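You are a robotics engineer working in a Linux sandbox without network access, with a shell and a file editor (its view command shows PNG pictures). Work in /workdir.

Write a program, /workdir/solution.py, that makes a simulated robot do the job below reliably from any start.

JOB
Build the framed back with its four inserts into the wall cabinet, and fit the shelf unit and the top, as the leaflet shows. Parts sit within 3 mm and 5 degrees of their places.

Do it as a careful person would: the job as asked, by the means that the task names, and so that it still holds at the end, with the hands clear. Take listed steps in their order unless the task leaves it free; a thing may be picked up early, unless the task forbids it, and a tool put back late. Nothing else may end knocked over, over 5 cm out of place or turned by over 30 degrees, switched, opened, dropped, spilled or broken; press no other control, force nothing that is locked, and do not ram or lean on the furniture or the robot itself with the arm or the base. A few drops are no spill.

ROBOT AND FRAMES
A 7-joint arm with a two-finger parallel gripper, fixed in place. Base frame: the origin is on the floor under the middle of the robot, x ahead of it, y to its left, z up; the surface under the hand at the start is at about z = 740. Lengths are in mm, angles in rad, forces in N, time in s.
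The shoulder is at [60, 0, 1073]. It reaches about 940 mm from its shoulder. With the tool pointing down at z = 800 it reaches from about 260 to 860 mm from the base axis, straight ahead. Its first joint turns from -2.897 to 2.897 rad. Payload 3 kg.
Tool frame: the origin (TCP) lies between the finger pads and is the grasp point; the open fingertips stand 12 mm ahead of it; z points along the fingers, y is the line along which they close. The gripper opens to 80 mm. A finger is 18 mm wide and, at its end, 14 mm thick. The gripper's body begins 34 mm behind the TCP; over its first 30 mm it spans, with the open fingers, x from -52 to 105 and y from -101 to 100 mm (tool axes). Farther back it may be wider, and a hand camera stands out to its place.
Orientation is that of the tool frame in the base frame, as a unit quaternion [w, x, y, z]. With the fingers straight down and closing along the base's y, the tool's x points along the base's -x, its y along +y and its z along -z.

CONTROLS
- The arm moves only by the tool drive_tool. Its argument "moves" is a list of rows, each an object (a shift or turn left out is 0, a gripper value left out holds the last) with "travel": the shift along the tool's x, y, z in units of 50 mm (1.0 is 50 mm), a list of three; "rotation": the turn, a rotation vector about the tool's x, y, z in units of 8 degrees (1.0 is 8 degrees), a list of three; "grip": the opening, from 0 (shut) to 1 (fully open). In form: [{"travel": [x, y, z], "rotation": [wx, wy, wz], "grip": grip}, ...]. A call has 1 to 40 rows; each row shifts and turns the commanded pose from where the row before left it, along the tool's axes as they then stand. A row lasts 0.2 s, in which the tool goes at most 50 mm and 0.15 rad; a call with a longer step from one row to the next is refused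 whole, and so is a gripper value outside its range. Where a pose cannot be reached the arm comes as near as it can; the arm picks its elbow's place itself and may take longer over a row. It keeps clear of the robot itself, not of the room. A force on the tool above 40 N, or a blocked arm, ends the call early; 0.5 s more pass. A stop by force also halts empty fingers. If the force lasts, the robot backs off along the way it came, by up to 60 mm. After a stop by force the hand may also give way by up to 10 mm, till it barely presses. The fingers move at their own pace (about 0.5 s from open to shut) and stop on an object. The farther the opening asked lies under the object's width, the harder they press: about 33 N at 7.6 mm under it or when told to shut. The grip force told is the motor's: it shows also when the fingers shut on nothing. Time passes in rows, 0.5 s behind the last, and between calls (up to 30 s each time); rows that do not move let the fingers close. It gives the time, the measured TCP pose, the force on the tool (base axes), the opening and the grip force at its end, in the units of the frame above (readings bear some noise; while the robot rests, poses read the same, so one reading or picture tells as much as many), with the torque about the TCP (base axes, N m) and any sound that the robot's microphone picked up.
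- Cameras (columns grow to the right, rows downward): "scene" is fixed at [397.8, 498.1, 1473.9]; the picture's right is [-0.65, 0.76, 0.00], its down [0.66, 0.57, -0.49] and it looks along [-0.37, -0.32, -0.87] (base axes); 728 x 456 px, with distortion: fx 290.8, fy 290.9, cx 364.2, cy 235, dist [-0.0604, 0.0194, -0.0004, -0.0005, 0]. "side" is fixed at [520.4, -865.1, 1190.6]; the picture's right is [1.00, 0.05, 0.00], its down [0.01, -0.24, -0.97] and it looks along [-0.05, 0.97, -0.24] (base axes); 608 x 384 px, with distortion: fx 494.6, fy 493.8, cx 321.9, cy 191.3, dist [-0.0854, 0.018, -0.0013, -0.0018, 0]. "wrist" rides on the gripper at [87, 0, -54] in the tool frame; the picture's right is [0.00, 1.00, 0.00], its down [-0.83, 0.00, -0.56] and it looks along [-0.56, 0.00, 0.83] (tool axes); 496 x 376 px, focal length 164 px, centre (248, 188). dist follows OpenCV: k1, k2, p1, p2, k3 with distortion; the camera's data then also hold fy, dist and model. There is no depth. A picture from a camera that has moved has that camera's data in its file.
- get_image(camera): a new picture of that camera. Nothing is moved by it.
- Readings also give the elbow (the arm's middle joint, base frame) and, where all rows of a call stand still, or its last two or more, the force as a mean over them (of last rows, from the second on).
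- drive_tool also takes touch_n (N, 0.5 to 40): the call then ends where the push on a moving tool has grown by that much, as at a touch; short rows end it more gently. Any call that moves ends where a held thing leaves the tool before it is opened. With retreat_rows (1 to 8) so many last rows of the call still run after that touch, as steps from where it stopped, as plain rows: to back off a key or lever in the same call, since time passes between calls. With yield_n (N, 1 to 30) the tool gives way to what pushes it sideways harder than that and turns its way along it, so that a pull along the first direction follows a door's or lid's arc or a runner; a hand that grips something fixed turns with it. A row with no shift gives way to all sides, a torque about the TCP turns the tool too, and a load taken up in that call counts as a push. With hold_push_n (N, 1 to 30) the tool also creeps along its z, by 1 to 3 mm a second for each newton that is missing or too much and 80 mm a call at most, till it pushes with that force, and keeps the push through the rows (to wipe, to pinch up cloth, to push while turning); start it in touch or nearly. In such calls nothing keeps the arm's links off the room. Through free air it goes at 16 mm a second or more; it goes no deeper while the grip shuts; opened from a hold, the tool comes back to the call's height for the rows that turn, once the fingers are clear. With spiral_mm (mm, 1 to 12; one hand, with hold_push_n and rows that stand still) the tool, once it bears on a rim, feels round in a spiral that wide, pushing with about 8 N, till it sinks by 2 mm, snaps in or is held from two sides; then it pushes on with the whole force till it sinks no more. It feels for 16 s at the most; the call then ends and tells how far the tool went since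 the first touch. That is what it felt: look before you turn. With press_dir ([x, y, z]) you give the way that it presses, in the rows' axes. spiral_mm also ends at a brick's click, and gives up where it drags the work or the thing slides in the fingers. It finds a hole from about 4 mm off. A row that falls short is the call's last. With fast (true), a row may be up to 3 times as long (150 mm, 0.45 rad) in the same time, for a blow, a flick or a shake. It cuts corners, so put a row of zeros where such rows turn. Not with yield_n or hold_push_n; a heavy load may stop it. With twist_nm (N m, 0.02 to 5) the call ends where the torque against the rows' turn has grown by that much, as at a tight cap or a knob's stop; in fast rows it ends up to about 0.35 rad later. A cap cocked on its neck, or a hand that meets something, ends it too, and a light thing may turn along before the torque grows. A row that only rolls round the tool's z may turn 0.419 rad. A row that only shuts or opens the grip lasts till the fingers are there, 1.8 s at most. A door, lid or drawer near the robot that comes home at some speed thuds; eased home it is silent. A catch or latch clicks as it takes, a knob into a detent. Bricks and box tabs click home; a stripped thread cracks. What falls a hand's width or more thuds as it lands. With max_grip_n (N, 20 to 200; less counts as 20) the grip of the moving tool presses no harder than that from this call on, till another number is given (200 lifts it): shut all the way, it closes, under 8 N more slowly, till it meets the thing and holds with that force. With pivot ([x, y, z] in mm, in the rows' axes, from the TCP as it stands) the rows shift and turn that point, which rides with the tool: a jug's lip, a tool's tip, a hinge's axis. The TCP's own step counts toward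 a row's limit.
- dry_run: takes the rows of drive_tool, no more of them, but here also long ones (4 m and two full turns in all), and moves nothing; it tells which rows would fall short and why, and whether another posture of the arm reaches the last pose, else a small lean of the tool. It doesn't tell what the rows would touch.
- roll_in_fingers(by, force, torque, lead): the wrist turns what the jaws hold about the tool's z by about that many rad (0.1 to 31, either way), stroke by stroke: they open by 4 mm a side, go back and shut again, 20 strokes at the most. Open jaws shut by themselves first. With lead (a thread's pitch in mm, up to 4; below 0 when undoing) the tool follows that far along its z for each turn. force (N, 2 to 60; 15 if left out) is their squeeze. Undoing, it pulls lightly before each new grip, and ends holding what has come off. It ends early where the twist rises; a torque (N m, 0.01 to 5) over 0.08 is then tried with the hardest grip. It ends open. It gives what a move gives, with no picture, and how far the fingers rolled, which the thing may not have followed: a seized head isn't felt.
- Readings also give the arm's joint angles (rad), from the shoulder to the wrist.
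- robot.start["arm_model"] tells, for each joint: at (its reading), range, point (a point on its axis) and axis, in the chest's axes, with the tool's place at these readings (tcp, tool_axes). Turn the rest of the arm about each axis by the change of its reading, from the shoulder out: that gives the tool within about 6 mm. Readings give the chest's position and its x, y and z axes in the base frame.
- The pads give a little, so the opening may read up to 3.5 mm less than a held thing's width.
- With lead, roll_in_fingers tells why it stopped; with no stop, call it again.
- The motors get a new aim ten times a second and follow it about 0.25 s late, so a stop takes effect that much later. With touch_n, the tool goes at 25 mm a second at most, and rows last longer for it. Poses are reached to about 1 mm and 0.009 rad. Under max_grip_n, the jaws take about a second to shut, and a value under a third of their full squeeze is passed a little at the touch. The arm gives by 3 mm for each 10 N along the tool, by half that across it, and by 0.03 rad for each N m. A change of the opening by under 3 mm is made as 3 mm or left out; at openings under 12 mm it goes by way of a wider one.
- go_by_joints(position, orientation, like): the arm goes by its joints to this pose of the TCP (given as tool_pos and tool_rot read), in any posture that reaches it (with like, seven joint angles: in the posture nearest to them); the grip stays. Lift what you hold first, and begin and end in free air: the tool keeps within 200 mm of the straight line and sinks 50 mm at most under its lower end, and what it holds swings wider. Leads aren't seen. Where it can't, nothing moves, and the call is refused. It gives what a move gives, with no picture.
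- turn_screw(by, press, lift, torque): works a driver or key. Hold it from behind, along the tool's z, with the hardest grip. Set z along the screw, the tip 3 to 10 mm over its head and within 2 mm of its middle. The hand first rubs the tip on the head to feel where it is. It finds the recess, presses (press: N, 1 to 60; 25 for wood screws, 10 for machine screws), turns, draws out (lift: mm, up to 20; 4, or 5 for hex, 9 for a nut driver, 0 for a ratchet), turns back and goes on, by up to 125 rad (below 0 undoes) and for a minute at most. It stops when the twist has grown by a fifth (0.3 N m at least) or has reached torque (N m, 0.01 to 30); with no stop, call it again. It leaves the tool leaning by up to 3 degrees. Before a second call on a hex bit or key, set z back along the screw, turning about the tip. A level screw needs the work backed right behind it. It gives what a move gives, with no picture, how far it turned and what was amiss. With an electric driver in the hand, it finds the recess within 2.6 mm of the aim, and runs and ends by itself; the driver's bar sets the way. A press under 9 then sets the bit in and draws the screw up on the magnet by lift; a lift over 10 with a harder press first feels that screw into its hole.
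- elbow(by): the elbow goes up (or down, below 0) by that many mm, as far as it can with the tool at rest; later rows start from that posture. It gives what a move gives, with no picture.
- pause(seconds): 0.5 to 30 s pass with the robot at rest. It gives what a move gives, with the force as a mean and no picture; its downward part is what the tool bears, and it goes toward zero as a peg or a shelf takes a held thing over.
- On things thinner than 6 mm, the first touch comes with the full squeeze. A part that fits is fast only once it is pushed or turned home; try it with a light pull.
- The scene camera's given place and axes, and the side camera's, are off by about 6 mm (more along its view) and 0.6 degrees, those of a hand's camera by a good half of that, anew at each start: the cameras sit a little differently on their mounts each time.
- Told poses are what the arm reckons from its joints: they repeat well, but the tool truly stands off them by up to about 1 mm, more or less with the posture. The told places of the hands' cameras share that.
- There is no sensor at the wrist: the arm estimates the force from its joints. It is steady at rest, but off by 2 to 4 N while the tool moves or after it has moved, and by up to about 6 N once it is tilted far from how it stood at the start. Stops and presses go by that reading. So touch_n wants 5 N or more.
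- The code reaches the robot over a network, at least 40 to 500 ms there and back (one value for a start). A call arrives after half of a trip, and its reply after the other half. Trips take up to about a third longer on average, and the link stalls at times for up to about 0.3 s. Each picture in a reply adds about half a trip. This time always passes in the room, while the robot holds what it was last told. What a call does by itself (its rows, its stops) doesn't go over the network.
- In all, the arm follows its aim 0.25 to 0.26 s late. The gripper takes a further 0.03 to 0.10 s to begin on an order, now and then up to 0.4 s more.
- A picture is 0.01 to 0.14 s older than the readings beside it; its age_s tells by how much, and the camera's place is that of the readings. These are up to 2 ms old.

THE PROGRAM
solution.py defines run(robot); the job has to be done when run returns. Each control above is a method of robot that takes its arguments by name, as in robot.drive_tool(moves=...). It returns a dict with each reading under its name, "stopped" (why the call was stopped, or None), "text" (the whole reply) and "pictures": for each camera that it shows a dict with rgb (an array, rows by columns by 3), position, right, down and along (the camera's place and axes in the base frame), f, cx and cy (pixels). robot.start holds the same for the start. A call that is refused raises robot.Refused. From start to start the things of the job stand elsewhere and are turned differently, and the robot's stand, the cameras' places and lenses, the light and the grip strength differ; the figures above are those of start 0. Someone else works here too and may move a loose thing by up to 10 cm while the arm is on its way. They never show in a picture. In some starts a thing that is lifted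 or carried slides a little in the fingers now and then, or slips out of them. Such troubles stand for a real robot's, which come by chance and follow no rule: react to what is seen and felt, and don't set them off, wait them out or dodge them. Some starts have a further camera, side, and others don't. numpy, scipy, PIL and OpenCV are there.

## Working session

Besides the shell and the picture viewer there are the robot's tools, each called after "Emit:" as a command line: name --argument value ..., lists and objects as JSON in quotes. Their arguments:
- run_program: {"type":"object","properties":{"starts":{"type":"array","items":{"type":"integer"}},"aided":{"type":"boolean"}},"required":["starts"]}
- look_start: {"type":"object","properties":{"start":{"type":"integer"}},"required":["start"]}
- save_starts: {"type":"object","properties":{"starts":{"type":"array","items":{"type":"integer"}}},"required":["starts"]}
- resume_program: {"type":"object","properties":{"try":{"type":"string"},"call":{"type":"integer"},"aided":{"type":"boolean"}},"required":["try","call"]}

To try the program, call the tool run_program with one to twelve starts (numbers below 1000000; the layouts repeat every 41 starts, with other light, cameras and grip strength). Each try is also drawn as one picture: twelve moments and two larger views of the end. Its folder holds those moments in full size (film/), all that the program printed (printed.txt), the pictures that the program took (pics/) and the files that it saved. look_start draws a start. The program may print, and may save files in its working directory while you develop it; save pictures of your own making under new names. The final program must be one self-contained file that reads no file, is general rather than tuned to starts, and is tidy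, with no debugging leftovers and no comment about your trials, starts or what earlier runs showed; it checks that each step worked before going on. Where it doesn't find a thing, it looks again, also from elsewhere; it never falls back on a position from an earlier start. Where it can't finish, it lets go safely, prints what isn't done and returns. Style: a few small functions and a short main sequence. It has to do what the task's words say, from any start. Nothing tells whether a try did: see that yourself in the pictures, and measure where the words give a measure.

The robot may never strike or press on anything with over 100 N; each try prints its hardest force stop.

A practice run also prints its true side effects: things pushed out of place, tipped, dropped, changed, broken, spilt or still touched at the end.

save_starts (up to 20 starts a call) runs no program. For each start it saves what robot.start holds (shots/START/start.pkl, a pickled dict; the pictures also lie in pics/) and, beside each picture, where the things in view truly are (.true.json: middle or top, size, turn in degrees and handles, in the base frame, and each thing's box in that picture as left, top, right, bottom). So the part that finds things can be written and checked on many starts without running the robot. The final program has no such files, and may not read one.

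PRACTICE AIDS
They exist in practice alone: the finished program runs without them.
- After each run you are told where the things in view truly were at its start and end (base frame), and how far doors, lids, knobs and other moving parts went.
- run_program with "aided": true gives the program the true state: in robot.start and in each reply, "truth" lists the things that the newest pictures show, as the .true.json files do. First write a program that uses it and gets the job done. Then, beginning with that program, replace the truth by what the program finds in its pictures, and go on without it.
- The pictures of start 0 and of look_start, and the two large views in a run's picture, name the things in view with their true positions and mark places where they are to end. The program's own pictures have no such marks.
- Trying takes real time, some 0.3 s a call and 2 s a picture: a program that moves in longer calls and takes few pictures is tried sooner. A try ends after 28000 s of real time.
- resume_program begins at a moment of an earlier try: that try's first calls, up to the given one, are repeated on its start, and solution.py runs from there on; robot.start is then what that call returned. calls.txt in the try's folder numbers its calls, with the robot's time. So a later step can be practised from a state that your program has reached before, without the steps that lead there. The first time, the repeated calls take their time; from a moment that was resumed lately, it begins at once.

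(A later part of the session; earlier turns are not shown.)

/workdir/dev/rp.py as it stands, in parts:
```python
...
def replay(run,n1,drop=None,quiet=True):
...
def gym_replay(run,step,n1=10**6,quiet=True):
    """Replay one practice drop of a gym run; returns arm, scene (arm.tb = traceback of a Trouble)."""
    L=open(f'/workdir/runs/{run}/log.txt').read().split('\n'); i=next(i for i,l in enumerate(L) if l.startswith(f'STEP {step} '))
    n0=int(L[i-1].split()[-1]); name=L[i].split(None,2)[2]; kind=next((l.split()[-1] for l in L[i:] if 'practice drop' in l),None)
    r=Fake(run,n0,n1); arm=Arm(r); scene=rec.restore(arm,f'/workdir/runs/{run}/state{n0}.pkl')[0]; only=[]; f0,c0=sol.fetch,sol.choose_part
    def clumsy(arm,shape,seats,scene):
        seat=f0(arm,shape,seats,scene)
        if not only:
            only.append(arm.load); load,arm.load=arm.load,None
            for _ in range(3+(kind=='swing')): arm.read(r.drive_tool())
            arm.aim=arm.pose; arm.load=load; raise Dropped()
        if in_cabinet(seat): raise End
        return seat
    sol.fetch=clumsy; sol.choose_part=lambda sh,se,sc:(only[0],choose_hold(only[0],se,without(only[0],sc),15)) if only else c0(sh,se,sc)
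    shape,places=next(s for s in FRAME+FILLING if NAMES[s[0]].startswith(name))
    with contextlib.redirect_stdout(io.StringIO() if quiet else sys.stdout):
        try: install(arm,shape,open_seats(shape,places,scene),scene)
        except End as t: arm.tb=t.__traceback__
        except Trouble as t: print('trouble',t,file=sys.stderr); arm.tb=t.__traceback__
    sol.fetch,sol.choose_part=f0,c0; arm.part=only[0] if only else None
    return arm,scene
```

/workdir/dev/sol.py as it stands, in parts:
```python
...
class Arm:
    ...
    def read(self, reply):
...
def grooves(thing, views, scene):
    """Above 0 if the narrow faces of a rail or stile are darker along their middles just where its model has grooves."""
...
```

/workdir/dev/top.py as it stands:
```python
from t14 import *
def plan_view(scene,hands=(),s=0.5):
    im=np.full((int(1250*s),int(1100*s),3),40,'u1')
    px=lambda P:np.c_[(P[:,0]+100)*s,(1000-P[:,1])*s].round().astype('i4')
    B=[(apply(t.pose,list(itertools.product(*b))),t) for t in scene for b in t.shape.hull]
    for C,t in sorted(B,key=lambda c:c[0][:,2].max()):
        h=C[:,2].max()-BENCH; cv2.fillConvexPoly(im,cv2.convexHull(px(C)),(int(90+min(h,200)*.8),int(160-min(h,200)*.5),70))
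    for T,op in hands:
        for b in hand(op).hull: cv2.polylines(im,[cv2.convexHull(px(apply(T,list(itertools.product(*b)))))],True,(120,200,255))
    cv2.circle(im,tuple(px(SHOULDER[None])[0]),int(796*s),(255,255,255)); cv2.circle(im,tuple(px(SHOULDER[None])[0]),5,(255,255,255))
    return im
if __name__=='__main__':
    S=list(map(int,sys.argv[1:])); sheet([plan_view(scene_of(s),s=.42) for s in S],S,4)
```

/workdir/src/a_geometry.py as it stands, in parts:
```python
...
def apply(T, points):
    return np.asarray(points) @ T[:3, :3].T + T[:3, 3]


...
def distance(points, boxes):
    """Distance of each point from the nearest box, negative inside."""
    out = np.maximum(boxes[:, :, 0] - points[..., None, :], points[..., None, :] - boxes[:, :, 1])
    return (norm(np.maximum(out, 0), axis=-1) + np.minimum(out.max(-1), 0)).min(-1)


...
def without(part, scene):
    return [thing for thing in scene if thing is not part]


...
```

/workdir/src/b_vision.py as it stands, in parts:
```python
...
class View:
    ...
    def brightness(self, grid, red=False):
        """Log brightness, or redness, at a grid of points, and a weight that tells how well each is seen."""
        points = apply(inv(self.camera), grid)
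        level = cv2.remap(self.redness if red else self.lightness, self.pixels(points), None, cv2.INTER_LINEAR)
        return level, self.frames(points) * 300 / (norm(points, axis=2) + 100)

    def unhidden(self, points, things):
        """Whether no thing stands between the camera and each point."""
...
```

View /workdir/tmp/a.png

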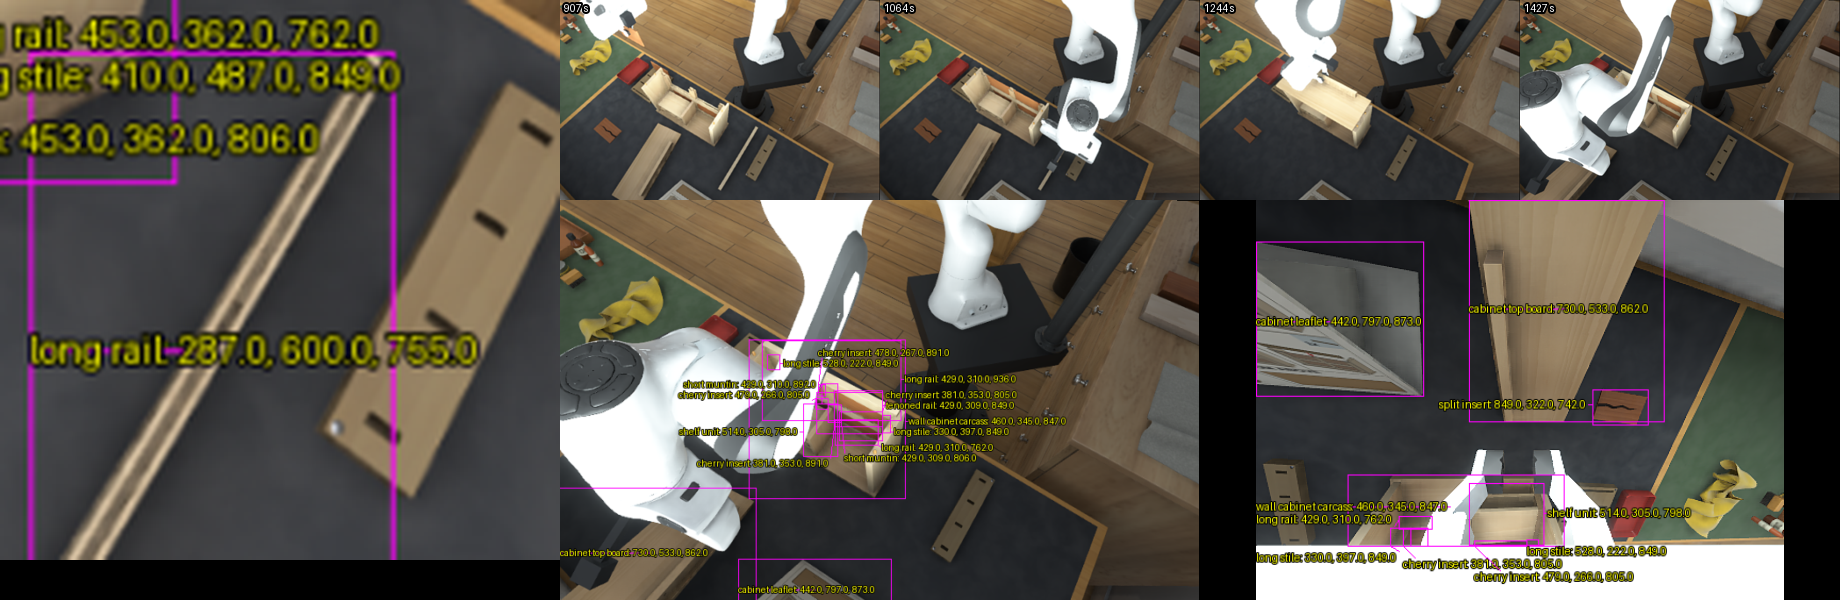

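```bash
cd /workdir && cat > dev/t131.py <<'E'
import glob,re,collections
H=collections.Counter()
for f in sorted(glob.glob('/workdir/runs/0[34]*/log.txt')):
    L=open(f).read().split('\n'); run=f.split('/')[-2]
    if run<'033': continue
    for name in ('top','shelf unit'):
        on=False; out=[]; retries=0; hold=''
        for l in L:
            if l.startswith('STEP'): on=l.split(None,2)[2]==name
            if not on: continue
            if l.startswith('   hold '+name): hold=re.sub(' +',' ',l[l.index('['):l.index(']')+1]); H[name,hold]+=1
            if 'RETRY' in l: retries+=1
            m=re.match(r'   fit %s (\d\.\d+) \[(.*?)\] (\d\.\d+) \[(.*?)\]'%name,l)
            if m and len(out)<4 and (float(m[1])<0.8 or float(m[3])>float(m[1])+0.1): out.append(m[1]+' '+m[3]+' ['+re.sub(' +',' ',m[4])+']')
        if out or retries: print(run,name,hold,'R',retries,*out)
for k,v in H.most_common(14): print(k,v)
E
python3 dev/t131.py | cut -c1-260
```

```text
033_start206 shelf unit [ 67. 0. -88. -0. 0. -90.] R 0 0.70 0.70 [-0.5 -0.23 0.41 0.16 0.4 0.3 ] 0.69 0.69 [-0.04 0.11 -0.94 -0.39 -0.27 0.05]
033_start210 shelf unit [ 67. 0. -92. 0. 0. 90.] R 0 0.72 0.72 [ 0.17 -0.57 -0.03 -0.12 -0.12 -0.15]
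033_start211 shelf unit [ 67. 0. -88. -0. 0. -90.] R 0 0.74 0.73 [-0. 0.02 0.28 0.2 -0.25 -0. ]
033_start213 shelf unit [ 67. 0. -88. -0. 0. -90.] R 0 0.79 0.79 [-0.06 -0.09 -0.06 0.07 0.11 -0.09]
033_start215 shelf unit [ 67. 0. -88. -9.42 -9.42 -89.64] R 0 0.00 0.00 [-0. 0. -0. -0. -0. 0.]
033_start217 shelf unit [ 67. 0. -88. -0. 0. -90.] R 0 0.72 0.73 [-0.67 -0.17 0.36 0.09 0.04 0.16]
033_start220 shelf unit [ 67. 0. -88. -0. 0. -90.] R 0 0.75 0.75 [-0.38 -0.36 0.67 0.25 0.43 0.19] 0.78 0.78 [-0.01 -0.29 -0.14 0.07 0.05 -0.08]
033_start221 top [ -0. -46. -28. 0. 0. 0.] R 32 0.77 0.77 [ 0.09 0.09 -0.57 -0.02 0.04 0.06] 0.76 0.76 [ 0.06 0.07 -0.41 0. 0.14 0.08] 0.77 0.78 [ 0.11 0.12 -0.46 -0.07 -0.01 0.04]
033_start221 shelf unit [ 67. 18. -88. -0. 0. -90.] R 0 0.58 0.58 [-0.46 0.25 -0.25 -0.13 0.2 0.32] 0.78 0.79 [-0.09 0. -0.15 0.02 -0.25 0.17]
033_start223 shelf unit [ 67. 0. -88. -0. 0. -90.] R 0 0.66 0.66 [ 0.44 0.9 -0.05 -0.39 -0.05 0.27]
033_start224 shelf unit [ 67. 0. -88. -0. 0. -90.] R 0 0.76 0.76 [-0.72 -0.15 0.82 0.23 0.16 0.07] 0.72 0.72 [-0. 0. -0.05 -0.13 -0.02 0. ]
035_start250 shelf unit [ 67. 0. -88. -0. 0. -90.] R 0 0.63 0.63 [-0.7 0.09 1.87 0.03 0.31 0.25] 0.77 0.77 [ 0.51 0.12 -0.65 0.1 -0.28 -0.05] 0.67 0.66 [ 0.11 -0.08 -0.31 -0.05 -0.16 -0.04]
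035_start257 shelf unit [ 67. 0. -88. -0. 0. -90.] R 0 0.72 0.72 [ 0.26 0.04 0.28 -0.2 -0.01 0.13]
035_start259 shelf unit [ 67. 0. -88. -9.42 -9.42 -89.64] R 0 0.55 0.00 [-0.7 -0.82 -8.16 -2.69 -0.13 -0.18]
035_start266 shelf unit [ 67. 0. -88. -0. 0. -90.] R 0 0.64 0.64 [0.22 0.01 0.09 0.22 0.05 0.08] 0.77 0.77 [-0.01 -0.04 0.04 0.01 -0.01 -0.01]
035_start267 shelf unit [ 67. 0. -88. -0. 0. -90.] R 0 0.79 0.79 [ 0.03 0.13 -0.21 -0.04 -0.11 0.04]
035_start269 shelf unit [ 67. 0. -88. -0. 0. -90.] R 0 0.75 0.75 [0.09 0.23 0.64 0.08 0.32 0.1 ]
035_start276 shelf unit [ 67. 0. -88. -9.42 -9.42 -89.64] R 0 0.65 0.65 [-0.12 0.58 -0.49 -0.25 -0.1 -0. ] 0.79 0.79 [-0.03 -0.27 -0.01 0.1 -0.08 0.2 ] 0.00 0.00 [-0. 0. -0. -0. -0. -0.]
035_start281 top [-75. -46. -32. 0. 12. 0.] R 0 0.34 0.43 [ -0.07 -0.18 -3.06 -5.86 -10.99 -0.54] 0.52 0.93 [ 0.23 0.3 -0.48 -4.09 -1.57 0.82]
035_start281 shelf unit [ 67. -18. -92. -9.42 -9.42 -89.64] R 0 0.69 0.68 [-0.13 -0.04 0.35 0.1 0.22 -0.03] 0.38 0.94 [ 0.21 -0.02 -2.87 -3.1 2.84 0.16] 0.00 0.00 [ 0. 0. 0. -0. -0. 0.]
036_start291 shelf unit [ 67. 0. -88. -0. 0. -90.] R 0 0.71 0.70 [ 0.06 -0.17 1.91 0.11 0.44 0.25]
036_start299 shelf unit [ 67. 0. -88. -0. 0. -90.] R 0 0.73 0.74 [-0.21 -0.7 0.47 0.17 0.25 -0.02]
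036_start305 shelf unit [ 67. 0. -88. -0. 0. -90.] R 0 0.61 0.61 [ 0.07 0.7 0.03 -0.3 -0.31 0.25]
036_start307 shelf unit [ 67. 0. -88. -0. 0. -90.] R 0 0.72 0.72 [-0.37 0.39 0.47 0.12 0.11 0.31] 0.71 0.71 [-0.01 -0.06 0.14 -0.09 0.04 -0.02]
036_start323 top [ 75. -46. -32. -18.82 -0. -179.01] R 0 0.78 0.78 [-1.78 2.81 -3.28 1.71 0.29 -0.04]
036_start323 shelf unit [ 67. 0. -88. -0. 0. -90.] R 0 0.72 0.72 [-0.14 -0.18 0.16 0.03 0.21 0.07] 0.79 0.79 [ 0.02 -0.09 0.63 -0.2 0.27 -0.02]
036_start325 shelf unit [ 67. 0. -88. -0. 0. -90.] R 0 0.78 0.78 [ 0.14 -0.07 0.62 0.04 0.31 0.02]
037_start337 shelf unit [ 67. 18. -88. -0. 0. -90.] R 0 0.74 0.75 [ 0.29 0.19 -0. 0.08 -0.23 -0.15]
037_start342 shelf unit [ 67. 0. -88. -0. 0. -90.] R 0 0.75 0.75 [ 0.28 -0.15 -0.41 -0.1 0.03 0.06] 0.69 0.84 [ 0.73 0.31 -12.33 1.53 -4.45 -0.01]
037_start345 shelf unit [ 67. 0. -88. -0. 0. -90.] R 0 0.76 0.76 [-0.13 0.06 0.04 -0.17 0.14 -0.04]
037_start352 shelf unit [ 67. 0. -88. -0. 0. -90.] R 0 0.79 0.79 [ 0.43 -0.01 -0.08 -0.12 0.08 0.11]
037_start356 shelf unit [ 67. 0. -88. -0. 0. -90.] R 0 0.75 0.75 [-0.37 0.07 0.58 -0.11 0.23 0.09]
037_start357 shelf unit [ 67. 0. -88. -0. 0. -90.] R 0 0.78 0.78 [-0.42 -0.11 0.01 0.05 0.13 0.28]
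037_start359 shelf unit [ 67. 0. -88. -0. 0. -90.] R 0 0.76 0.76 [-0.02 0.19 -0.4 -0.04 -0.35 0.06]
037_start361 shelf unit [ 67. 0. -88. -0. 0. -90.] R 0 0.77 0.77 [ 0.45 -0.01 0.51 -0.19 0.03 0.16]
037_start367 shelf unit [ 67. 32. -88. -0. 0. -90.] R 0 0.77 0.77 [ 0.18 0.13 0.29 -0.01 0.2 -0.19] 0.70 0.70 [ 0.12 0.08 -0.3 0. -0.04 0.06] 0.72 0.72 [ 0.11 0.08 -0.29 0.07 -0.21 0.02]
041_start373 shelf unit [ 67. 0. -88. -0. 0. -90.] R 0 0.77 0.77 [-0.37 -0.03 0.75 -0.03 0.32 0.12]
041_start382 shelf unit [ 67. 0. -88. -9.42 -9.42 -89.64] R 0 0.75 0.75 [-0.3 0.24 0.1 0.1 -0.08 0.2 ] 0.55 0.00 [ 0.3 0.02 -10.53 -0.52 1.04 -0.1 ]
041_start399 top [ 50. -46. -32. 0. -24. 0.] R 0 0.79 0.78 [-0.15 0.06 0.16 0.09 -0.13 -0.16]
041_start399 shelf unit [ 67. -18. -88. 0. 0. 90.] R 0 0.74 0.74 [ 0.44 -0.38 -0.11 0.01 -0.12 -0.16] 0.75 0.75 [ 0.1 -0.06 -0.18 0.05 0.04 -0.01] 0.77 0.77 [-0.05 -0.05 0.16 0.15 0.02 -0.03]
041_start400 shelf unit [ 67. 0. -88. -0. 0. -90.] R 0 0.76 0.76 [-0.38 0.54 0.07 -0.1 0.13 0.01] 0.70 0.70 [-0.02 0.1 -0.61 -0.35 -0.19 0.04]
041_start402 shelf unit [ 67. 0. -88. -0. 0. -90.] R 0 0.65 0.66 [ 0.81 0.02 0.52 -0.23 0.16 0.11] 0.75 0.75 [ 0.05 0.1 0.28 -0.13 -0.03 -0.03]
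041_start404 shelf unit [ 67. -18. -92. -9.42 -9.42 -89.64] R 0 0.00 0.00 [ 0.2 0.18 -1.82 -0.68 1.16 -0.17]
042_start411 shelf unit [ 67. 0. -88. -0. 0. -90.] R 0 0.65 0.65 [-0.27 -0.12 -0.43 -0.21 0.27 0.16] 0.77 0.77 [ 0.01 -0.2 0.08 -0.15 0.02 -0.05]
042_start413 top [ 25. -46. -28. 0. 0. 0.] R 0 0.71 0.71 [ 0.13 -0.53 -0.58 2.01 1.83 -0.28]
042_start413 shelf unit [ 67. 0. -88. -0. 0. -90.] R 0 0.66 0.66 [-0.56 -0.23 -0.05 0.23 0.19 0.2 ] 0.75 0.75 [ 0. -0.01 0.17 0.06 0.07 -0.01]
042_start415 shelf unit [ 67. 0. -88. -0. 0. -90.] R 0 0.65 0.65 [ 0.15 0.19 -0.82 -0.23 -0.1 0.22]
042_start416 shelf unit [ 67. 0. -88. -0. 0. -90.] R 0 0.66 0.66 [ 0.52 0.22 0.19 -0.25 0.18 0.11] 0.77 0.86 [ 0.74 0.14 -10.89 1.94 -3.6 -0. ]
042_start421 shelf unit [ 67. 0. -88. -0. 0. -90.] R 0 0.70 0.70 [ 0.24 0.07 -0.35 -0.18 0.13 -0.11]
042_start424 shelf unit [ 67. 0. -88. -0. 0. -90.] R 0 0.67 0.68 [-0.05 0.45 -0.08 -0.27 0.25 -0.02]
043_start426 top [-25. -46. -28. 0. 0. 0.] R 9 0.77 0.77 [-0.01 0.01 3.2 -1.29 -0.95 0.07] 0.78 0.78 [ 0.13 0.13 -0.42 0.07 0.06 0.09] 0.77 0.77 [-0.02 -0.02 -0.29 -0.13 0.19 0.08]
043_start426 shelf unit [ 67. 18. -88. -0. 0. -90.] R 0 0.75 0.75 [ 0.07 -0.07 -0.02 0.16 0.07 0.14] 0.47 0.33 [-2.76 -2.47 -0.71 0.09 -0.45 0.26] 0.70 0.70 [ 0.1 0.26 -0.32 -0.22 -0.1 0.08]
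043_start427 shelf unit [ 67. 32. -88. -0. 0. -90.] R 0 0.74 0.74 [ 0.36 0.27 -0.29 -0.01 0.13 0. ] 0.72 0.72 [-0.09 0.1 -0.21 -0.01 -0.04 0.1 ]
043_start428 shelf unit [ 67. 0. -88. -0. 0. -90.] R 0 0.68 0.68 [ 0.11 0.54 -0.14 -0.34 0.01 -0.04]
043_start431 shelf unit [ 67. 0. -88. 0. 0. 90.] R 0 0.34 0.39 [-2.26 -1.35 1.4 3.12 -4.84 0.12] 0.47 0.74 [-2.9 -1.89 1.26 1.99 -2.8 -0.32]
043_start432 shelf unit [ 67. 0. -88. -0. 0. -90.] R 0 0.75 0.75 [-0.05 0.07 0.07 0.33 0.13 0.34]
043_start435 shelf unit [ 67. 0. -88. -0. 0. -90.] R 0 0.77 0.77 [-0.28 0.05 0.6 0.03 0.34 0.12]
043_start436 top [ -0. -46. -28. -0. -0. -180.] R 0 0.77 0.76 [ 0.36 0.26 -0.73 -0.21 -0.12 -0.19]
043_start436 shelf unit [ 67. 0. -88. -0. 0. -90.] R 0 0.73 0.73 [-0.3 -0.09 0.27 0.17 0.33 0.27]
045_start451 top [ -0. -46. -28. -0. -0. -180.] R 0 0.76 0.75 [ 0.04 0.04 0.14 -0.28 0.08 -0.01] 0.79 0.78 [-0. -0. 4.99 -1.66 1.77 0.15] 0.76 0.76 [-0.11 -0.11 0.38 -0.07 0.04 0.08]
045_start451 shelf unit [ 67. 0. -88. -0. 0. -90.] R 0 0.67 0.67 [-0.4 0.1 0.6 0.13 0.45 0.36]
045_start456 top [ -0. -46. -28. -0. -0. -180.] R 0 0.21 0.26 [ 1.69 1.74 8.35 -0.78 1.41 -0.05] 0.38 0.95 [-1.27 -1.25 -9.07 3.93 1.9 0.26]
045_start457 shelf unit [ 67. 0. -88. -0. 0. -90.] R 0 0.74 0.75 [ 0.24 0.45 -0.05 -0.28 0.22 -0.07]
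045_start461 top [ -0. -46. -28. -0. -0. -180.] R 0 0.69 0.69 [-0.14 -0.15 0.2 -0.25 0.05 -0.08]
045_start461 shelf unit [ 67. 0. -88. -9.42 -9.42 -89.64] R 0 0.66 0.66 [ 0.05 0.53 -0.5 0.05 0.11 0.21] 0.42 0.40 [ 0.2 -0.29 -0.02 0.16 0.17 -0.03]
045_start478 shelf unit [ 67. -18. -88. 0. 0. 90.] R 0 0.73 0.73 [ 0.13 -0.34 -0.08 -0.03 0.23 0.23]
046_start455 shelf unit [ 67. 0. -88. -0. 0. -90.] R 0 0.70 0.70 [-0.69 0.21 1.25 0.08 0.39 0.26] 0.52 0.52 [ 0.01 0.1 0.21 0.29 -0.03 0.02]
046_start460 shelf unit [ 67. 18. -88. -0. 0. -90.] R 0 0.75 0.75 [-0.02 0.42 -0.54 -0.18 0.02 0.07] 0.76 0.76 [ 0.35 0.3 -0.61 -0.3 -0.3 0.06]
046_start465 shelf unit [ 67. 0. -88. -0. 0. -90.] R 0 0.67 0.67 [ 0.25 0.11 -0. -0.2 0.27 0.25] 0.76 0.77 [ 0.07 0.15 0.28 -0. -0.11 -0.05]
046_start467 shelf unit [ 67. 18. -88. -0. 0. -90.] R 0 0.79 0.78 [-0.01 0.36 -0.1 -0.06 0.23 0. ]
046_start468 shelf unit [ 67. 0. -88. -0. 0. -90.] R 0 0.76 0.76 [-0.08 -0.01 -0.08 -0.07 0.14 0.12]
046_start469 shelf unit [ 67. 0. -88. -0. 0. -90.] R 0 0.64 0.64 [ 0.49 0.87 0.47 -0.31 -0.08 0.08]
046_start470 shelf unit [ 67. 0. -88. -0. 0. -90.] R 0 0.77 0.77 [-0.26 0.13 0.25 -0. -0.06 -0.01]
048_start485 shelf unit [ 67. 0. -88. -0. 0. -90.] R 0 0.79 0.79 [ 0.22 0.13 -0.14 -0.31 0.12 0.09]
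048_start486 shelf unit [ 67. -18. -92. -9.42 -9.42 -89.64] R 0 0.68 0.68 [-0.28 -0.24 0.39 0.03 0.06 -0.09] 0.00 0.00 [-0.23 0.01 -1.66 -0.78 0.19 0.03]
048_start487 shelf unit [ 67. 0. -88. -0. 0. -90.] R 0 0.72 0.72 [ 0.16 0.22 0.52 -0.07 0.3 0.07] 0.63 0.63 [ 0.03 -0.26 0.89 -0.01 0.29 -0.08]
048_start490 top [-25. -46. -32. 0. 12. 0.] R 18 0.36 0.46 [-0.57 -0.7 -7.41 -1.15 -6.51 -1.36] 0.45 0.57 [ 0.17 0.26 5.25 -5.41 -2.13 0.72] 0.01 0.06 [-1.69 1.15 13.13 2.17 -2.09 0.14] 0.09 0.09 [-1.65 1.3 -4.29 0.07 -2.98 0.11]
048_start493 shelf unit [ 67. 0. -88. -0. 0. -90.] R 0 0.78 0.78 [-0.34 -0.08 0.54 0.27 0.07 0.15]
048_start495 top [ 25. -46. -28. 0. 0. 0.] R 0 0.79 0.79 [ 0.76 -0.71 -0.29 2.29 2.08 -0.08]
048_start495 shelf unit [ 67. 0. -88. -0. 0. -90.] R 0 0.78 0.78 [-0.44 0.27 0.3 0.12 0.33 0.26] 0.75 0.75 [-0.02 -0.06 -0.22 -0.09 0.11 -0.01]
048_start496 top [ 50. -46. -32. 0. -24. 0.] R 0 0.72 0.72 [ 0.12 -0.45 1.11 1.5 -1.15 0.07]
048_start496 shelf unit [ 67. 0. -88. -0. 0. -90.] R 0 0.76 0.76 [-0.41 -0.29 0.19 0.14 0.1 0.22] 0.66 0.66 [-0.02 0.23 -0.64 -0.35 -0.07 0.07]
('shelf unit', '[ 67. 0. -88. -0. 0. -90.]') 81
('top', '[ -0. -46. -28. -0. -0. -180.]') 24
('top', '[ -0. -46. -28. 0. 0. 0.]') 20
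('shelf unit', '[ 67. 0. -88. -9.42 -9.42 -89.64]') 7
('shelf unit', '[ 67. 18. -88. -0. 0. -90.]') 6
('shelf unit', '[ 67. -18. -88. 0. 0. 90.]') 6
('top', '[ 50. -46. -32. 0. -24. 0.]') 5
('top', '[ -25. -46. -28. -0. -0. -180.]') 5
('top', '[-75. -46. -32. 0. 12. 0.]') 4
('top', '[ 25. -46. -28. 0. 0. 0.]') 4
('top', '[-25. -46. -28. 0. 0. 0.]') 4
('shelf unit', '[ 67. -18. -92. -9.42 9.42 89.64]') 3
('top', '[ -0. -46. -32. 0. 24. 0.]') 3
('shelf unit', '[ 67. -18. -92. -9.42 -9.42 -89.64]') 3
```

```bash
cd /workdir && grep -l "stood up .* rail [23]" runs/*/log.txt | while read f; do d=$(dirname $f); [ -f $d/calls.pkl ] && echo $d; done; cat > dev/t132.py <<'E'
from rp import *
def detail(thing, views, scene):
    shape, out = thing.shape, []
    length, across = (2, 0) if shape is STILE else (0, 2)
    for rim, inward in ((shape.low, 1), (shape.high, -1)):
        grid = np.zeros((3, 41, 3)) + shape.middle
        grid[..., length] += np.linspace(-0.7, 0.7, 41) * (shape.high - shape.middle)[length]
        grid[..., 1], grid[..., across] = [[-4.3], [0], [4.3]], rim[across] - 0.05 * inward
        sign = 1 if distance(grid[1, 20], shape.boxes) > 1 else -1
        grid = apply(thing.pose, grid)
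        for view in views:
            level, weight = view.brightness(grid)
            weight = weight.min(0) * view.unhidden(grid[0], [thing] + scene) * view.unhidden(grid[2], [thing] + scene)
            w=(weight**4).sum()
            if w>1: out.append('%+d w%.0f %.2f'%(sign,w,weight ** 4 @ (level[0] / 2 + level[2] / 2 - level[1])/w))
    return ' | '.join(out)
s0=sol.sight
def sight(part,views,scene,sigma=RESTING):
    r=s0(part,views,scene,sigma)
    if sigma is not RESTING and part.shape in (BOTTOM_RAIL,TOP_RAIL,STILE): print(run,part.name,lie(part.pose),'%.1f'%grooves(part,views,without(part,scene)),detail(part,views,without(part,scene)),file=sys.stderr)
    return r
sol.sight=sight
r0=sol.relocate
def relocate(arm, thing, views, radius, known, scene, least):
    l0=sol.locate; last=[]
    def loc(t,g,v,o,least): last[:]=v; return l0(t,g,v,o,least)
    sol.locate=loc
    try: r=r0(arm, thing, views, radius, known, scene, least)
    finally: sol.locate=l0
    if r and last and thing.shape in (BOTTOM_RAIL,TOP_RAIL,STILE): print(run,'  reloc',thing.name,lie(thing.pose),'%.1f'%grooves(thing,last,known),detail(thing,last,known),file=sys.stderr)
    return r
sol.relocate=relocate
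for run in sys.argv[1:]:
    for l in open(f'/workdir/runs/{run}/log.txt'):
        if l.startswith('STEP') and ('bottom' in l or 'top r' in l):
            try: gym_replay(run,int(l.split()[1]))
            except Exception as e: print(run,'err',repr(e))
E
grep -h STEP runs/047_start47[12369]/log.txt | tr '\n' ' '; grep -c "practice drop lay" runs/047_start471/log.txt; grep -B3 -A12 "practice drop lay" runs/047_start471/log.txt | cut -c1-100 | head -24
```

```text
runs/030_start0
runs/046_start462
STEP 0 bottom STEP 1 top r STEP 2 middle STEP 0 bottom STEP 1 top r STEP 2 middle STEP 0 bottom STEP 1 top r STEP 2 middle STEP 0 bottom STEP 1 top r STEP 2 middle STEP 0 bottom STEP 1 top r STEP 2 middle 3
   gripped 11.6 [ 0.11 -0.39  0.01 -0.23 -0.06  0.16]
  #47 drive t=84.0 p=[265.7, 407.5, 794.8] F=[0.7, 0.6, -0.7] T=[-0.19, 0.17, -0.03] w=11.6 
  #48 drive t=85.0 p=[265.1, 407.2, 855.0] F=[0.2, -0.6, -0.7] T=[0.0, 0.03, -0.02] w=11.6 
! practice drop lay
  #49 drive t=86.9 p=[265.2, 407.5, 854.8] F=[0.1, -0.4, 0.0] T=[-0.02, 0.02, -0.03] w=44.7 
  #50 drive t=87.8 p=[265.0, 406.8, 935.5] F=[-1.0, 0.1, 0.5] T=[-0.05, -0.07, 0.02] w=44.7 
  #51 drive t=88.8 p=[265.7, 408.0, 935.4] F=[-1.5, 0.0, 0.5] T=[-0.11, -0.13, 0.12] w=0.0 
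! dropped bottom rail at [265.6  408.09 925.41] home [265.26 407.42 755.21]
  #52 drive t=89.8 p=[265.6, 407.8, 995.4] F=[0.3, -0.2, 0.0] T=[-0.08, 0.11, 0.07] w=0.0 
   travel 40 2 [0, 0]
  #53 go_by t=91.5 p=[266.3, 409.5, 1012.1] F=[1.0, -0.2, 0.2] T=[-0.01, 0.19, -0.04] w=0.0 
  #54 go_by t=93.1 p=[265.8, 409.3, 1027.6] F=[0.7, -0.5, 0.5] T=[0.06, 0.12, 0.13] w=0.0 
  #55 go_by t=94.7 p=[265.6, 408.4, 1044.1] F=[0.1, -0.6, 1.0] T=[0.03, -0.02, 0.01] w=0.0 
  #56 go_by t=96.3 p=[265.2, 407.4, 1060.3] F=[-0.3, 0.2, 0.5] T=[-0.14, 0.02, 0.01] w=0.0 
  #58 picture
   travel 40 2 [0, 0]
--
   gripped 11.9 [ 0.04 -0.42  0.62 -0.19 -0.2  -0.15]
  #122 drive t=178.6 p=[410.0, 609.0, 795.3] F=[0.2, 0.1, -0.6] T=[-0.13, 0.0, 0.0] w=11.9 
  #123 drive t=179.6 p=[410.0, 608.6, 854.6] F=[0.2, -0.5, -0.5] T=[-0.07, 0.1, 0.02] w=11.9 
! practice drop lay
  #124 drive t=181.6 p=[410.0, 608.8, 854.9] F=[-0.4, -0.1, 0.3] T=[-0.15, 0.05, -0.01] w=44.9 
  #125 drive t=182.7 p=[410.4, 608.4, 935.5] F=[-0.5, 0.3, -0.3] T=[-0.14, -0.14, 0.1] w=44.9 
  #126 drive t=183.7 p=[410.5, 608.7, 935.2] F=[-0.3, 0.4, 0.2] T=[-0.11, -0.03, 0.1] w=0.0 
```

```bash
cd /workdir && sed -i 's/for _ in range(3+(kind==.swing.)): arm.read(r.drive_tool())\n            arm.aim=arm.pose; arm.load=load; raise Dropped()\n        if in_cabinet/X/' dev/rp.py; (timeout 550 python3 dev/t132.py 047_start471 047_start472 047_start473 047_start476 2>&1 | cut -c1-170) & (timeout 550 python3 dev/t132.py 047_start477 047_start479 047_start480 047_start481 047_start482 2>&1 | cut -c1-170 > tmp/o2.txt); wait; cat tmp/o2.txt
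```

```text
047_start471 bottom rail 0 211.1 +1 w19 1.34 | +1 w71 0.89 | +1 w152 0.87
047_start471 bottom rail 0 206.4 +1 w19 1.15 | +1 w72 0.89 | +1 w153 0.86
047_start471 top rail 0 8.1 -1 w18 0.04 | -1 w74 0.02 | -1 w149 0.01
047_start471 top rail 0 9.3 -1 w19 0.01 | -1 w75 0.02 | -1 w150 -0.00
047_start472 bottom rail 0 81.6 +1 w48 0.61 | +1 w105 0.56
047_start472 bottom rail 0 116.5 +1 w3 0.70 | +1 w64 0.61 | +1 w131 0.64
047_start472 bottom rail 0 117.6 +1 w3 0.57 | +1 w63 0.57 | +1 w132 0.68
047_start472 top rail 0 2.0 -1 w11 -0.01 | -1 w31 0.03 | -1 w41 0.02
047_start472 top rail 0 1.8 -1 w17 0.04 | -1 w31 0.03 | -1 w42 0.02
047_start473 bottom rail 0 157.3 +1 w18 0.78 | +1 w66 0.73 | +1 w140 0.75
047_start473 bottom rail 0 164.8 +1 w18 0.75 | +1 w66 0.75 | +1 w141 0.79
047_start473 top rail 0 6.0 -1 w10 0.04 | -1 w54 0.02 | -1 w108 0.00
047_start473 top rail 0 7.2 -1 w14 0.05 | -1 w56 0.01 | -1 w108 -0.00
047_start476 bottom rail 0 149.4 +1 w7 0.64 | +1 w67 0.71 | +1 w141 0.76
047_start476 bottom rail 0 172.7 +1 w7 0.84 | +1 w78 0.70 | +1 w159 0.78
047_start476 top rail 0 5.2 -1 w19 0.00 | -1 w51 0.02 | -1 w83 0.01
047_start476 top rail 0 4.9 -1 w19 0.02 | -1 w51 0.02 | -1 w83 0.00
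047_start477 bottom rail 0 138.9 +1 w5 1.15 | +1 w63 0.74 | +1 w132 0.72
047_start477 bottom rail 0 137.7 +1 w5 1.18 | +1 w62 0.72 | +1 w130 0.74
047_start477 top rail 0 7.7 -1 w18 0.05 | -1 w60 0.01 | -1 w123 -0.00
047_start477 top rail 0 7.6 -1 w18 0.05 | -1 w58 0.01 | -1 w112 -0.00
047_start479 bottom rail 0 103.3 +1 w3 0.49 | +1 w46 0.70 | +1 w87 0.87
047_start479 bottom rail 0 113.0 +1 w3 0.46 | +1 w59 0.64 | +1 w127 0.65
047_start479 bottom rail 0 113.9 +1 w3 0.45 | +1 w61 0.62 | +1 w128 0.65
047_start479 top rail 0 9.6 -1 w18 -0.04 | -1 w61 0.00 | -1 w124 -0.00
047_start479 top rail 0 9.0 -1 w18 -0.01 | -1 w60 0.01 | -1 w123 -0.00
047_start480 bottom rail 0 110.6 +1 w60 0.62 | +1 w125 0.65
047_start480 bottom rail 0 113.4 +1 w60 0.61 | +1 w127 0.67
047_start480 top rail 0 4.4 -1 w19 -0.04 | -1 w35 0.01 | -1 w51 0.01
047_start480 top rail 0 4.0 -1 w18 -0.00 | -1 w34 0.01 | -1 w52 0.00
047_start481 bottom rail 0 20.2 +1 w6 0.40 | +1 w28 0.32 | +1 w39 0.30
047_start481 bottom rail 0 104.9 +1 w7 0.36 | +1 w61 0.53 | +1 w128 0.62
047_start481 bottom rail 0 104.1 +1 w7 0.37 | +1 w61 0.53 | +1 w127 0.61
047_start481 top rail 0 5.3 -1 w47 0.00 | -1 w77 0.00
047_start481 top rail 0 7.4 -1 w63 0.00 | -1 w122 0.01
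047_start482 bottom rail 0 112.1 +1 w6 0.30 | +1 w47 0.76 | +1 w91 0.89
047_start482 bottom rail 0 147.3 +1 w17 0.45 | +1 w68 0.70 | +1 w138 0.74
047_start482 bottom rail 0 149.5 +1 w17 0.43 | +1 w68 0.70 | +1 w138 0.76
047_start482 top rail 0 10.1 -1 w19 -0.05 | -1 w61 -0.00 | -1 w118 -0.00
047_start482 top rail 0 10.3 -1 w19 -0.07 | -1 w61 0.01 | -1 w118 -0.00
047_start482 top rail 0 10.3 -1 w19 -0.06 | -1 w61 0.00 | -1 w119 -0.00
```

```bash
cd /workdir && cat > dev/t133.py <<'E'
import glob,re,collections
T=collections.defaultdict(list)
for f in sorted(glob.glob('/workdir/runs/0[345]*/log.txt')):
    L=open(f).read().split('\n'); run=f.split('/')[-2]
    if run<'041' or run[:3]=='047': continue
    cur=None
    for i,l in enumerate(L):
        if l.startswith('STEP') or l.startswith(('! end','! stopped','Not done','Traceback')):
            if cur: T[cur[0]].append((('+' if not l.startswith(('Not done','Traceback')) else '-'),cur[1],run[:3]+'/'+run[9:],cur[2]))
            cur=None; prac='real'
        if 'practice drop' in l: prac=l.split()[-1]
        if l.startswith('! dropped') and not cur: cur=[l[10:l.index(' at ')],prac,0]
        if l.startswith('! stood') and cur: cur[2]+=1
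for k,v in T.items():
    print(k)
    for kind in ('real','low','route'):
        w=[x for x in v if x[1]==kind]
        if w: print('   ',kind,sum(x[0]=='+' for x in w),'/',len(w),'stood ok',sum(x[0]=='+' and x[3]>0 for x in w),' fails:',*[x[2] for x in w if x[0]=='-'])
E
python3 dev/t133.py
```

```text
middle rail
    real 6 / 6 stood ok 1  fails:
    low 2 / 3 stood ok 0  fails: 043/430
top
    real 3 / 3 stood ok 0  fails:
    route 2 / 3 stood ok 0  fails: 042/421
insert
    real 7 / 12 stood ok 1  fails: 042/410 042/420 043/428 045/452 045/560
    low 18 / 21 stood ok 1  fails: 046/455 046/465 046/470
    route 12 / 20 stood ok 4  fails: 043/431 046/454 046/458 046/460 046/463 046/464 046/468 046/469
stile
    real 2 / 3 stood ok 1  fails: 041/406
    low 7 / 8 stood ok 4  fails: 043/434
    route 5 / 5 stood ok 3  fails:
muntin
    real 1 / 1 stood ok 0  fails:
    low 2 / 2 stood ok 2  fails:
    route 1 / 4 stood ok 0  fails: 042/424 043/425 043/429
top rail
    real 1 / 2 stood ok 0  fails: 048/484
    low 2 / 2 stood ok 0  fails:
    route 0 / 1 stood ok 0  fails: 043/432
bottom rail
    real 4 / 5 stood ok 2  fails: 046/462
    low 2 / 3 stood ok 0  fails: 042/422
    route 2 / 3 stood ok 1  fails: 042/417
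shelf unit
    real 1 / 1 stood ok 0  fails:
    low 6 / 6 stood ok 0  fails:
    route 2 / 2 stood ok 0  fails:
```

```bash
cd /workdir && sed -e '/^for run in sys.argv/,$d' dev/t132.py > dev/t134.py && cat >> dev/t134.py <<'E'
for run in sys.argv[1:]:
    L=open(f'/workdir/runs/{run}/log.txt').read().split('\n')
    for i,l in enumerate(L):
        if l.startswith('STEP') and 'stile' in l:
            try: replay(run,int(L[i-1].split()[-1])+22)
            except Exception as e: print(run,'err',repr(e))
E
timeout 550 python3 dev/t134.py 046_start458 046_start464 048_start488 041_start398 041_start406 037_start355 028_start64 2>&1 | cut -c1-170; cat tmp/hdr.py; sed -n 175,320p src/e_planning.py
```

```text
046_start458 stile 0 75.8 +1 w38 0.75 | +1 w68 0.77
046_start458 stile 0 86.6 +1 w37 0.85 | +1 w68 0.87
046_start464 stile 0 85.2 +1 w41 0.66 | +1 w75 0.85
046_start464 stile 0 89.5 +1 w41 0.78 | +1 w76 0.83
048_start488 stile 0 110.1 +1 w38 1.08 | +1 w68 1.08
import sys; sys.path.insert(0,'/workdir/dev')
import ed
sub=lambda f,*a: ed.sub(f'/workdir/src/{f}.py',*a); func=lambda f,*a: ed.func(f'/workdir/src/{f}.py',*a)
            for height, hold in itertools.product((0.5, 50, 130, None), holds[:12]) if choose_hold(moved, seats, rest, 12) else ():
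                balanced = thing.shape is not TOP or abs(hold.grasp[0, 3]) < 60
                if (height == 0.5 or balanced) and passable(thing, hold, spot, height, others):
                    return thing, hold, spot, height
    return None


def holds_on(part, scene):
    """All the ways to close on a part where it is, the best first."""
    holds = [hold._replace(cost=hold.cost + cost / 4) for cost, grasp, width in grasps(part.shape, lie(part.pose))
             if (hold := take(part, grasp, width, scene, 28))]
    return sorted(holds, key=lambda hold: hold.cost)


def freedom(part, scene):
    """How well the hand can get at a part, and how safe it is from the bench's edge."""
    holds = (take(part, grasp, width, scene, 16) for _, grasp, width in grasps(part.shape, lie(part.pose)))
    hardship = next((hold.cost for hold in holds if hold), 80)
    middle = apply(inv(first(FURNITURE, scene).pose), part.middle)
    brink = min(50, *(middle - BENCH_TOP.low)[:2], *(BENCH_TOP.high - middle)[:2])
    return min(gap(part, thing, 30) for thing in scene) + brink - max(700, norm((part.middle - SHOULDER)[:2])) / 8 - hardship


def strokes(part, scene):
    """The shifts over the bench for which a part has room, with how free each leaves it; the best first."""
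    found, rooms = [], [min(gap(part, thing), 2) - 2.5 for thing in scene]
    settled = ground(part) @ resting(part.shape, LIES[lie(part.pose) or 4 * (part.shape in FLAT)])
    for angle in direction(part.pose[:, part.shape.long]) + np.arange(0, 360, 15):
        for far in range(12, 301, 12):
            stroke = far * pose(rz=angle)[:3, 0]
            moved = Thing(part.shape, pose(*stroke) @ part.pose)
            if not on_bench(moved, scene) or any(gap(moved, thing, 2) < room for thing, room in zip(scene, rooms)):
                break
            if far in (36, 72, 120, 180, 240, 300):
                found.append((freedom(Thing(part.shape, pose(*stroke) @ settled), scene) - far / 8, stroke))
    return sorted(found, key=lambda f: -f[0])


def touches(part, stroke):
    """Costs and tool poses for the shut fingers to come down on a part, or just behind it, before a stroke; the best first."""
    frame = pose(*part.middle[:2], rz=direction(stroke))
    points, found = apply(inv(frame) @ part.pose, part.shape.points), []
    lengthwise = (inv(frame) @ part.pose)[:3, part.shape.long] * part.shape.radius
    firm = part.shape not in FLAT and abs(part.pose[2, :3]).max() > 0.99        # the fingers would skid off a slope and jam
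    pressable = firm and norm(stroke) < 130
    leans = [(0, 0), *itertools.product((18, 34, 48), range(0, 360, 45))]
    for (lean, azimuth), heading in itertools.product(leans, range(0, 360, 90)):
        turn = pose(rz=direction(lengthwise) + azimuth) @ pose(ry=lean) @ pose(rz=heading - azimuth) @ DOWN
        tips = apply(turn, fingers(0).points)
        lowest = tips[tips[:, 2] < tips[:, 2].min() + 1].mean(0)
        for y in (0, 9, -9, 20, -20):
            if len(band := points[abs(points[:, 1] - y) < 12]):
                rear = band[band[:, 0] < band[:, 0].min() + 8]
                z = max(BENCH + 1.3, rear[:, 2].min() * 0.7 + rear[:, 2].max() * 0.3) - tips[:, 2].min()
                x = rear[:, 0].min() - 5 - tips[tips[:, 2] + z < band[:, 2].max() + 5, 0].max()
                found.append((lean / 5 + abs(y) / 3, frame @ pose(x, y - lowest[1], z) @ turn, False))
        for share in (0, 0.35, -0.35, 0.7, -0.7, 0.92, -0.92) if pressable else ():
            x, y, _ = share * lengthwise
            top = points[norm(points[:, :2] - (x, y), axis=1) < 38, 2].max()
            found.append((20 + lean / 5 + 20 * abs(share), frame @ pose(*(x, y, top) - lowest) @ turn, True))
    return sorted(found, key=lambda f: f[0])


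def choose_stroke(part, scene, tried):
    """A new way for the shut fingers to push or draw a part into the open: posture, start, stroke and whether they press on it."""
    best, plan = freedom(part, scene) - 60, None
    for gain, stroke in strokes(part, scene)[:30]:
        for cost, start, pressing in touches(part, stroke):
            if gain - cost <= best:
                break
            if any(norm((start - old)[:3, 3]) < 10 and norm(stroke - way) < 40 for _, old, way, _ in tried):
                continue
            joints = reach(start, 60, 0, scene if pressing else scene + [part], 16)[1]
            if joints is not None and free_way(between(start, pose(*stroke) @ start, 15, 6), joints, 0, scene):
                best, plan = gain - cost, (joints, start, stroke, pressing)
    return plan


def choose_part(shape, seats, scene):
    """The loose part of a shape to go next, and its hold if it has a good one.

    One that has fallen against the carcass has to go first; else a fallen one is preferred, and then the farthest.
    """
    parts = [thing for thing in scene if thing.shape is shape and not in_cabinet(thing)]
    parts.sort(key=lambda part: (bool(part.carrier and not lie(part.pose)), -norm(part.middle - SHOULDER)))
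    parts = [part for part in parts if gap(part, scene[0]) < 10] or parts
    for limit, part in itertools.product((15, 28) if shape in FLAT else (15,), parts):
        if hold := choose_hold(part, seats, without(part, scene), limit):
            return part, hold
    return parts[0], None


def overhead(joints, height):
    """The posture with the tool turned about the same way, but at a height and well within reach."""
    tool = link_poses(joints)[-1]
    radius = np.clip(norm((tool[:3, 3] - SHOULDER)[:2]), 380, 540)
    tool[:3, 3] = viewpoint(bearing(tool[:3, 3]), radius, height)[:3, 3]
    return next((q for turn in (0, 25, -25, 50, -50) if (q := solve(tool @ pose(rz=turn), joints)) is not None), joints)


def room_along(arm, postures, scene):
    """How near arm, hand and load come to anything while they swing through some postures."""
    steps = [q for a, b in zip(postures, postures[1:]) for q in np.linspace(a, b, int(abs(b - a).max() / 0.06) + 1)]
    return min(min(arm_room(q, scene), hand_room(link_poses(q)[-1], arm.opening, scene, arm.load)) for q in steps)


def in_the_open(arm, joints, height, scene):
    """The posture raised straight up till it has room all round and is at least so high, as far as the arm reaches."""
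    while link_poses(joints)[-1][2, 3] < BENCH + height or room_along(arm, [joints] * 2, scene) < 30:
        if (higher := solve(raised(link_poses(joints)[-1], 20), joints)) is None:
            break
        joints = higher
    return joints


def choose_route(arm, goal, scene):
    """The postures to swing through on the way to a goal: the lowest route that has ample room, else the one with the most."""
    room, route = 5, None
    for low, high in ((0, 0), (180, 0), (240, 0), (300, 0), (360, 0), (420, 0), (0, 460), (300, 460), (480, 560)):
        start, end = (in_the_open(arm, joints, low, scene) for joints in (arm.joints, goal))
        for stops in ([], [end], [start], [start, end])[:4 if high else 1]:
            way = [start, *(overhead(stop, high) for stop in stops), end]
            if (here := room_along(arm, way, scene)) > 26:
                return way
            room, route = max((room, route), (here, way), key=lambda option: option[0])
    return route


def travel(arm, goal, scene):
    """Go to a posture: straight up out of a narrow place, by the joints through free air, and straight down."""
    if not (route := choose_route(arm, goal, scene)):
        arm.slide(raised(arm.aim, max(0, BENCH + 320 - arm.aim[2, 3])), step=20, touch_n=15)
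        route = choose_route(arm, goal, scene)
    print("   travel", route and round(room_along(arm, route, scene)), route and len(route), route and [round((link_poses(a)[-1] - link_poses(b)[-1])[2, 3]) for a, b in ((route[0], arm.joints), (route[-1], goal))])
    if not route or (route[0] is not arm.joints and arm.slide(link_poses(route[0])[-1], step=20)):
        raise Unreachable("the arm finds no free way")
    for start, end in zip(route, route[1:]):    # in short swings, as the robot may take a way of its own on a long one
        for joints in np.linspace(start, end, 2 + int(abs(end - start).max() / 0.8))[1:]:
            arm.swing(joints)
    if route[-1] is not goal and arm.slide(link_poses(goal)[-1], step=20, touch_n=15):
        raise Unreachable("the hand meets something on its way down")
```

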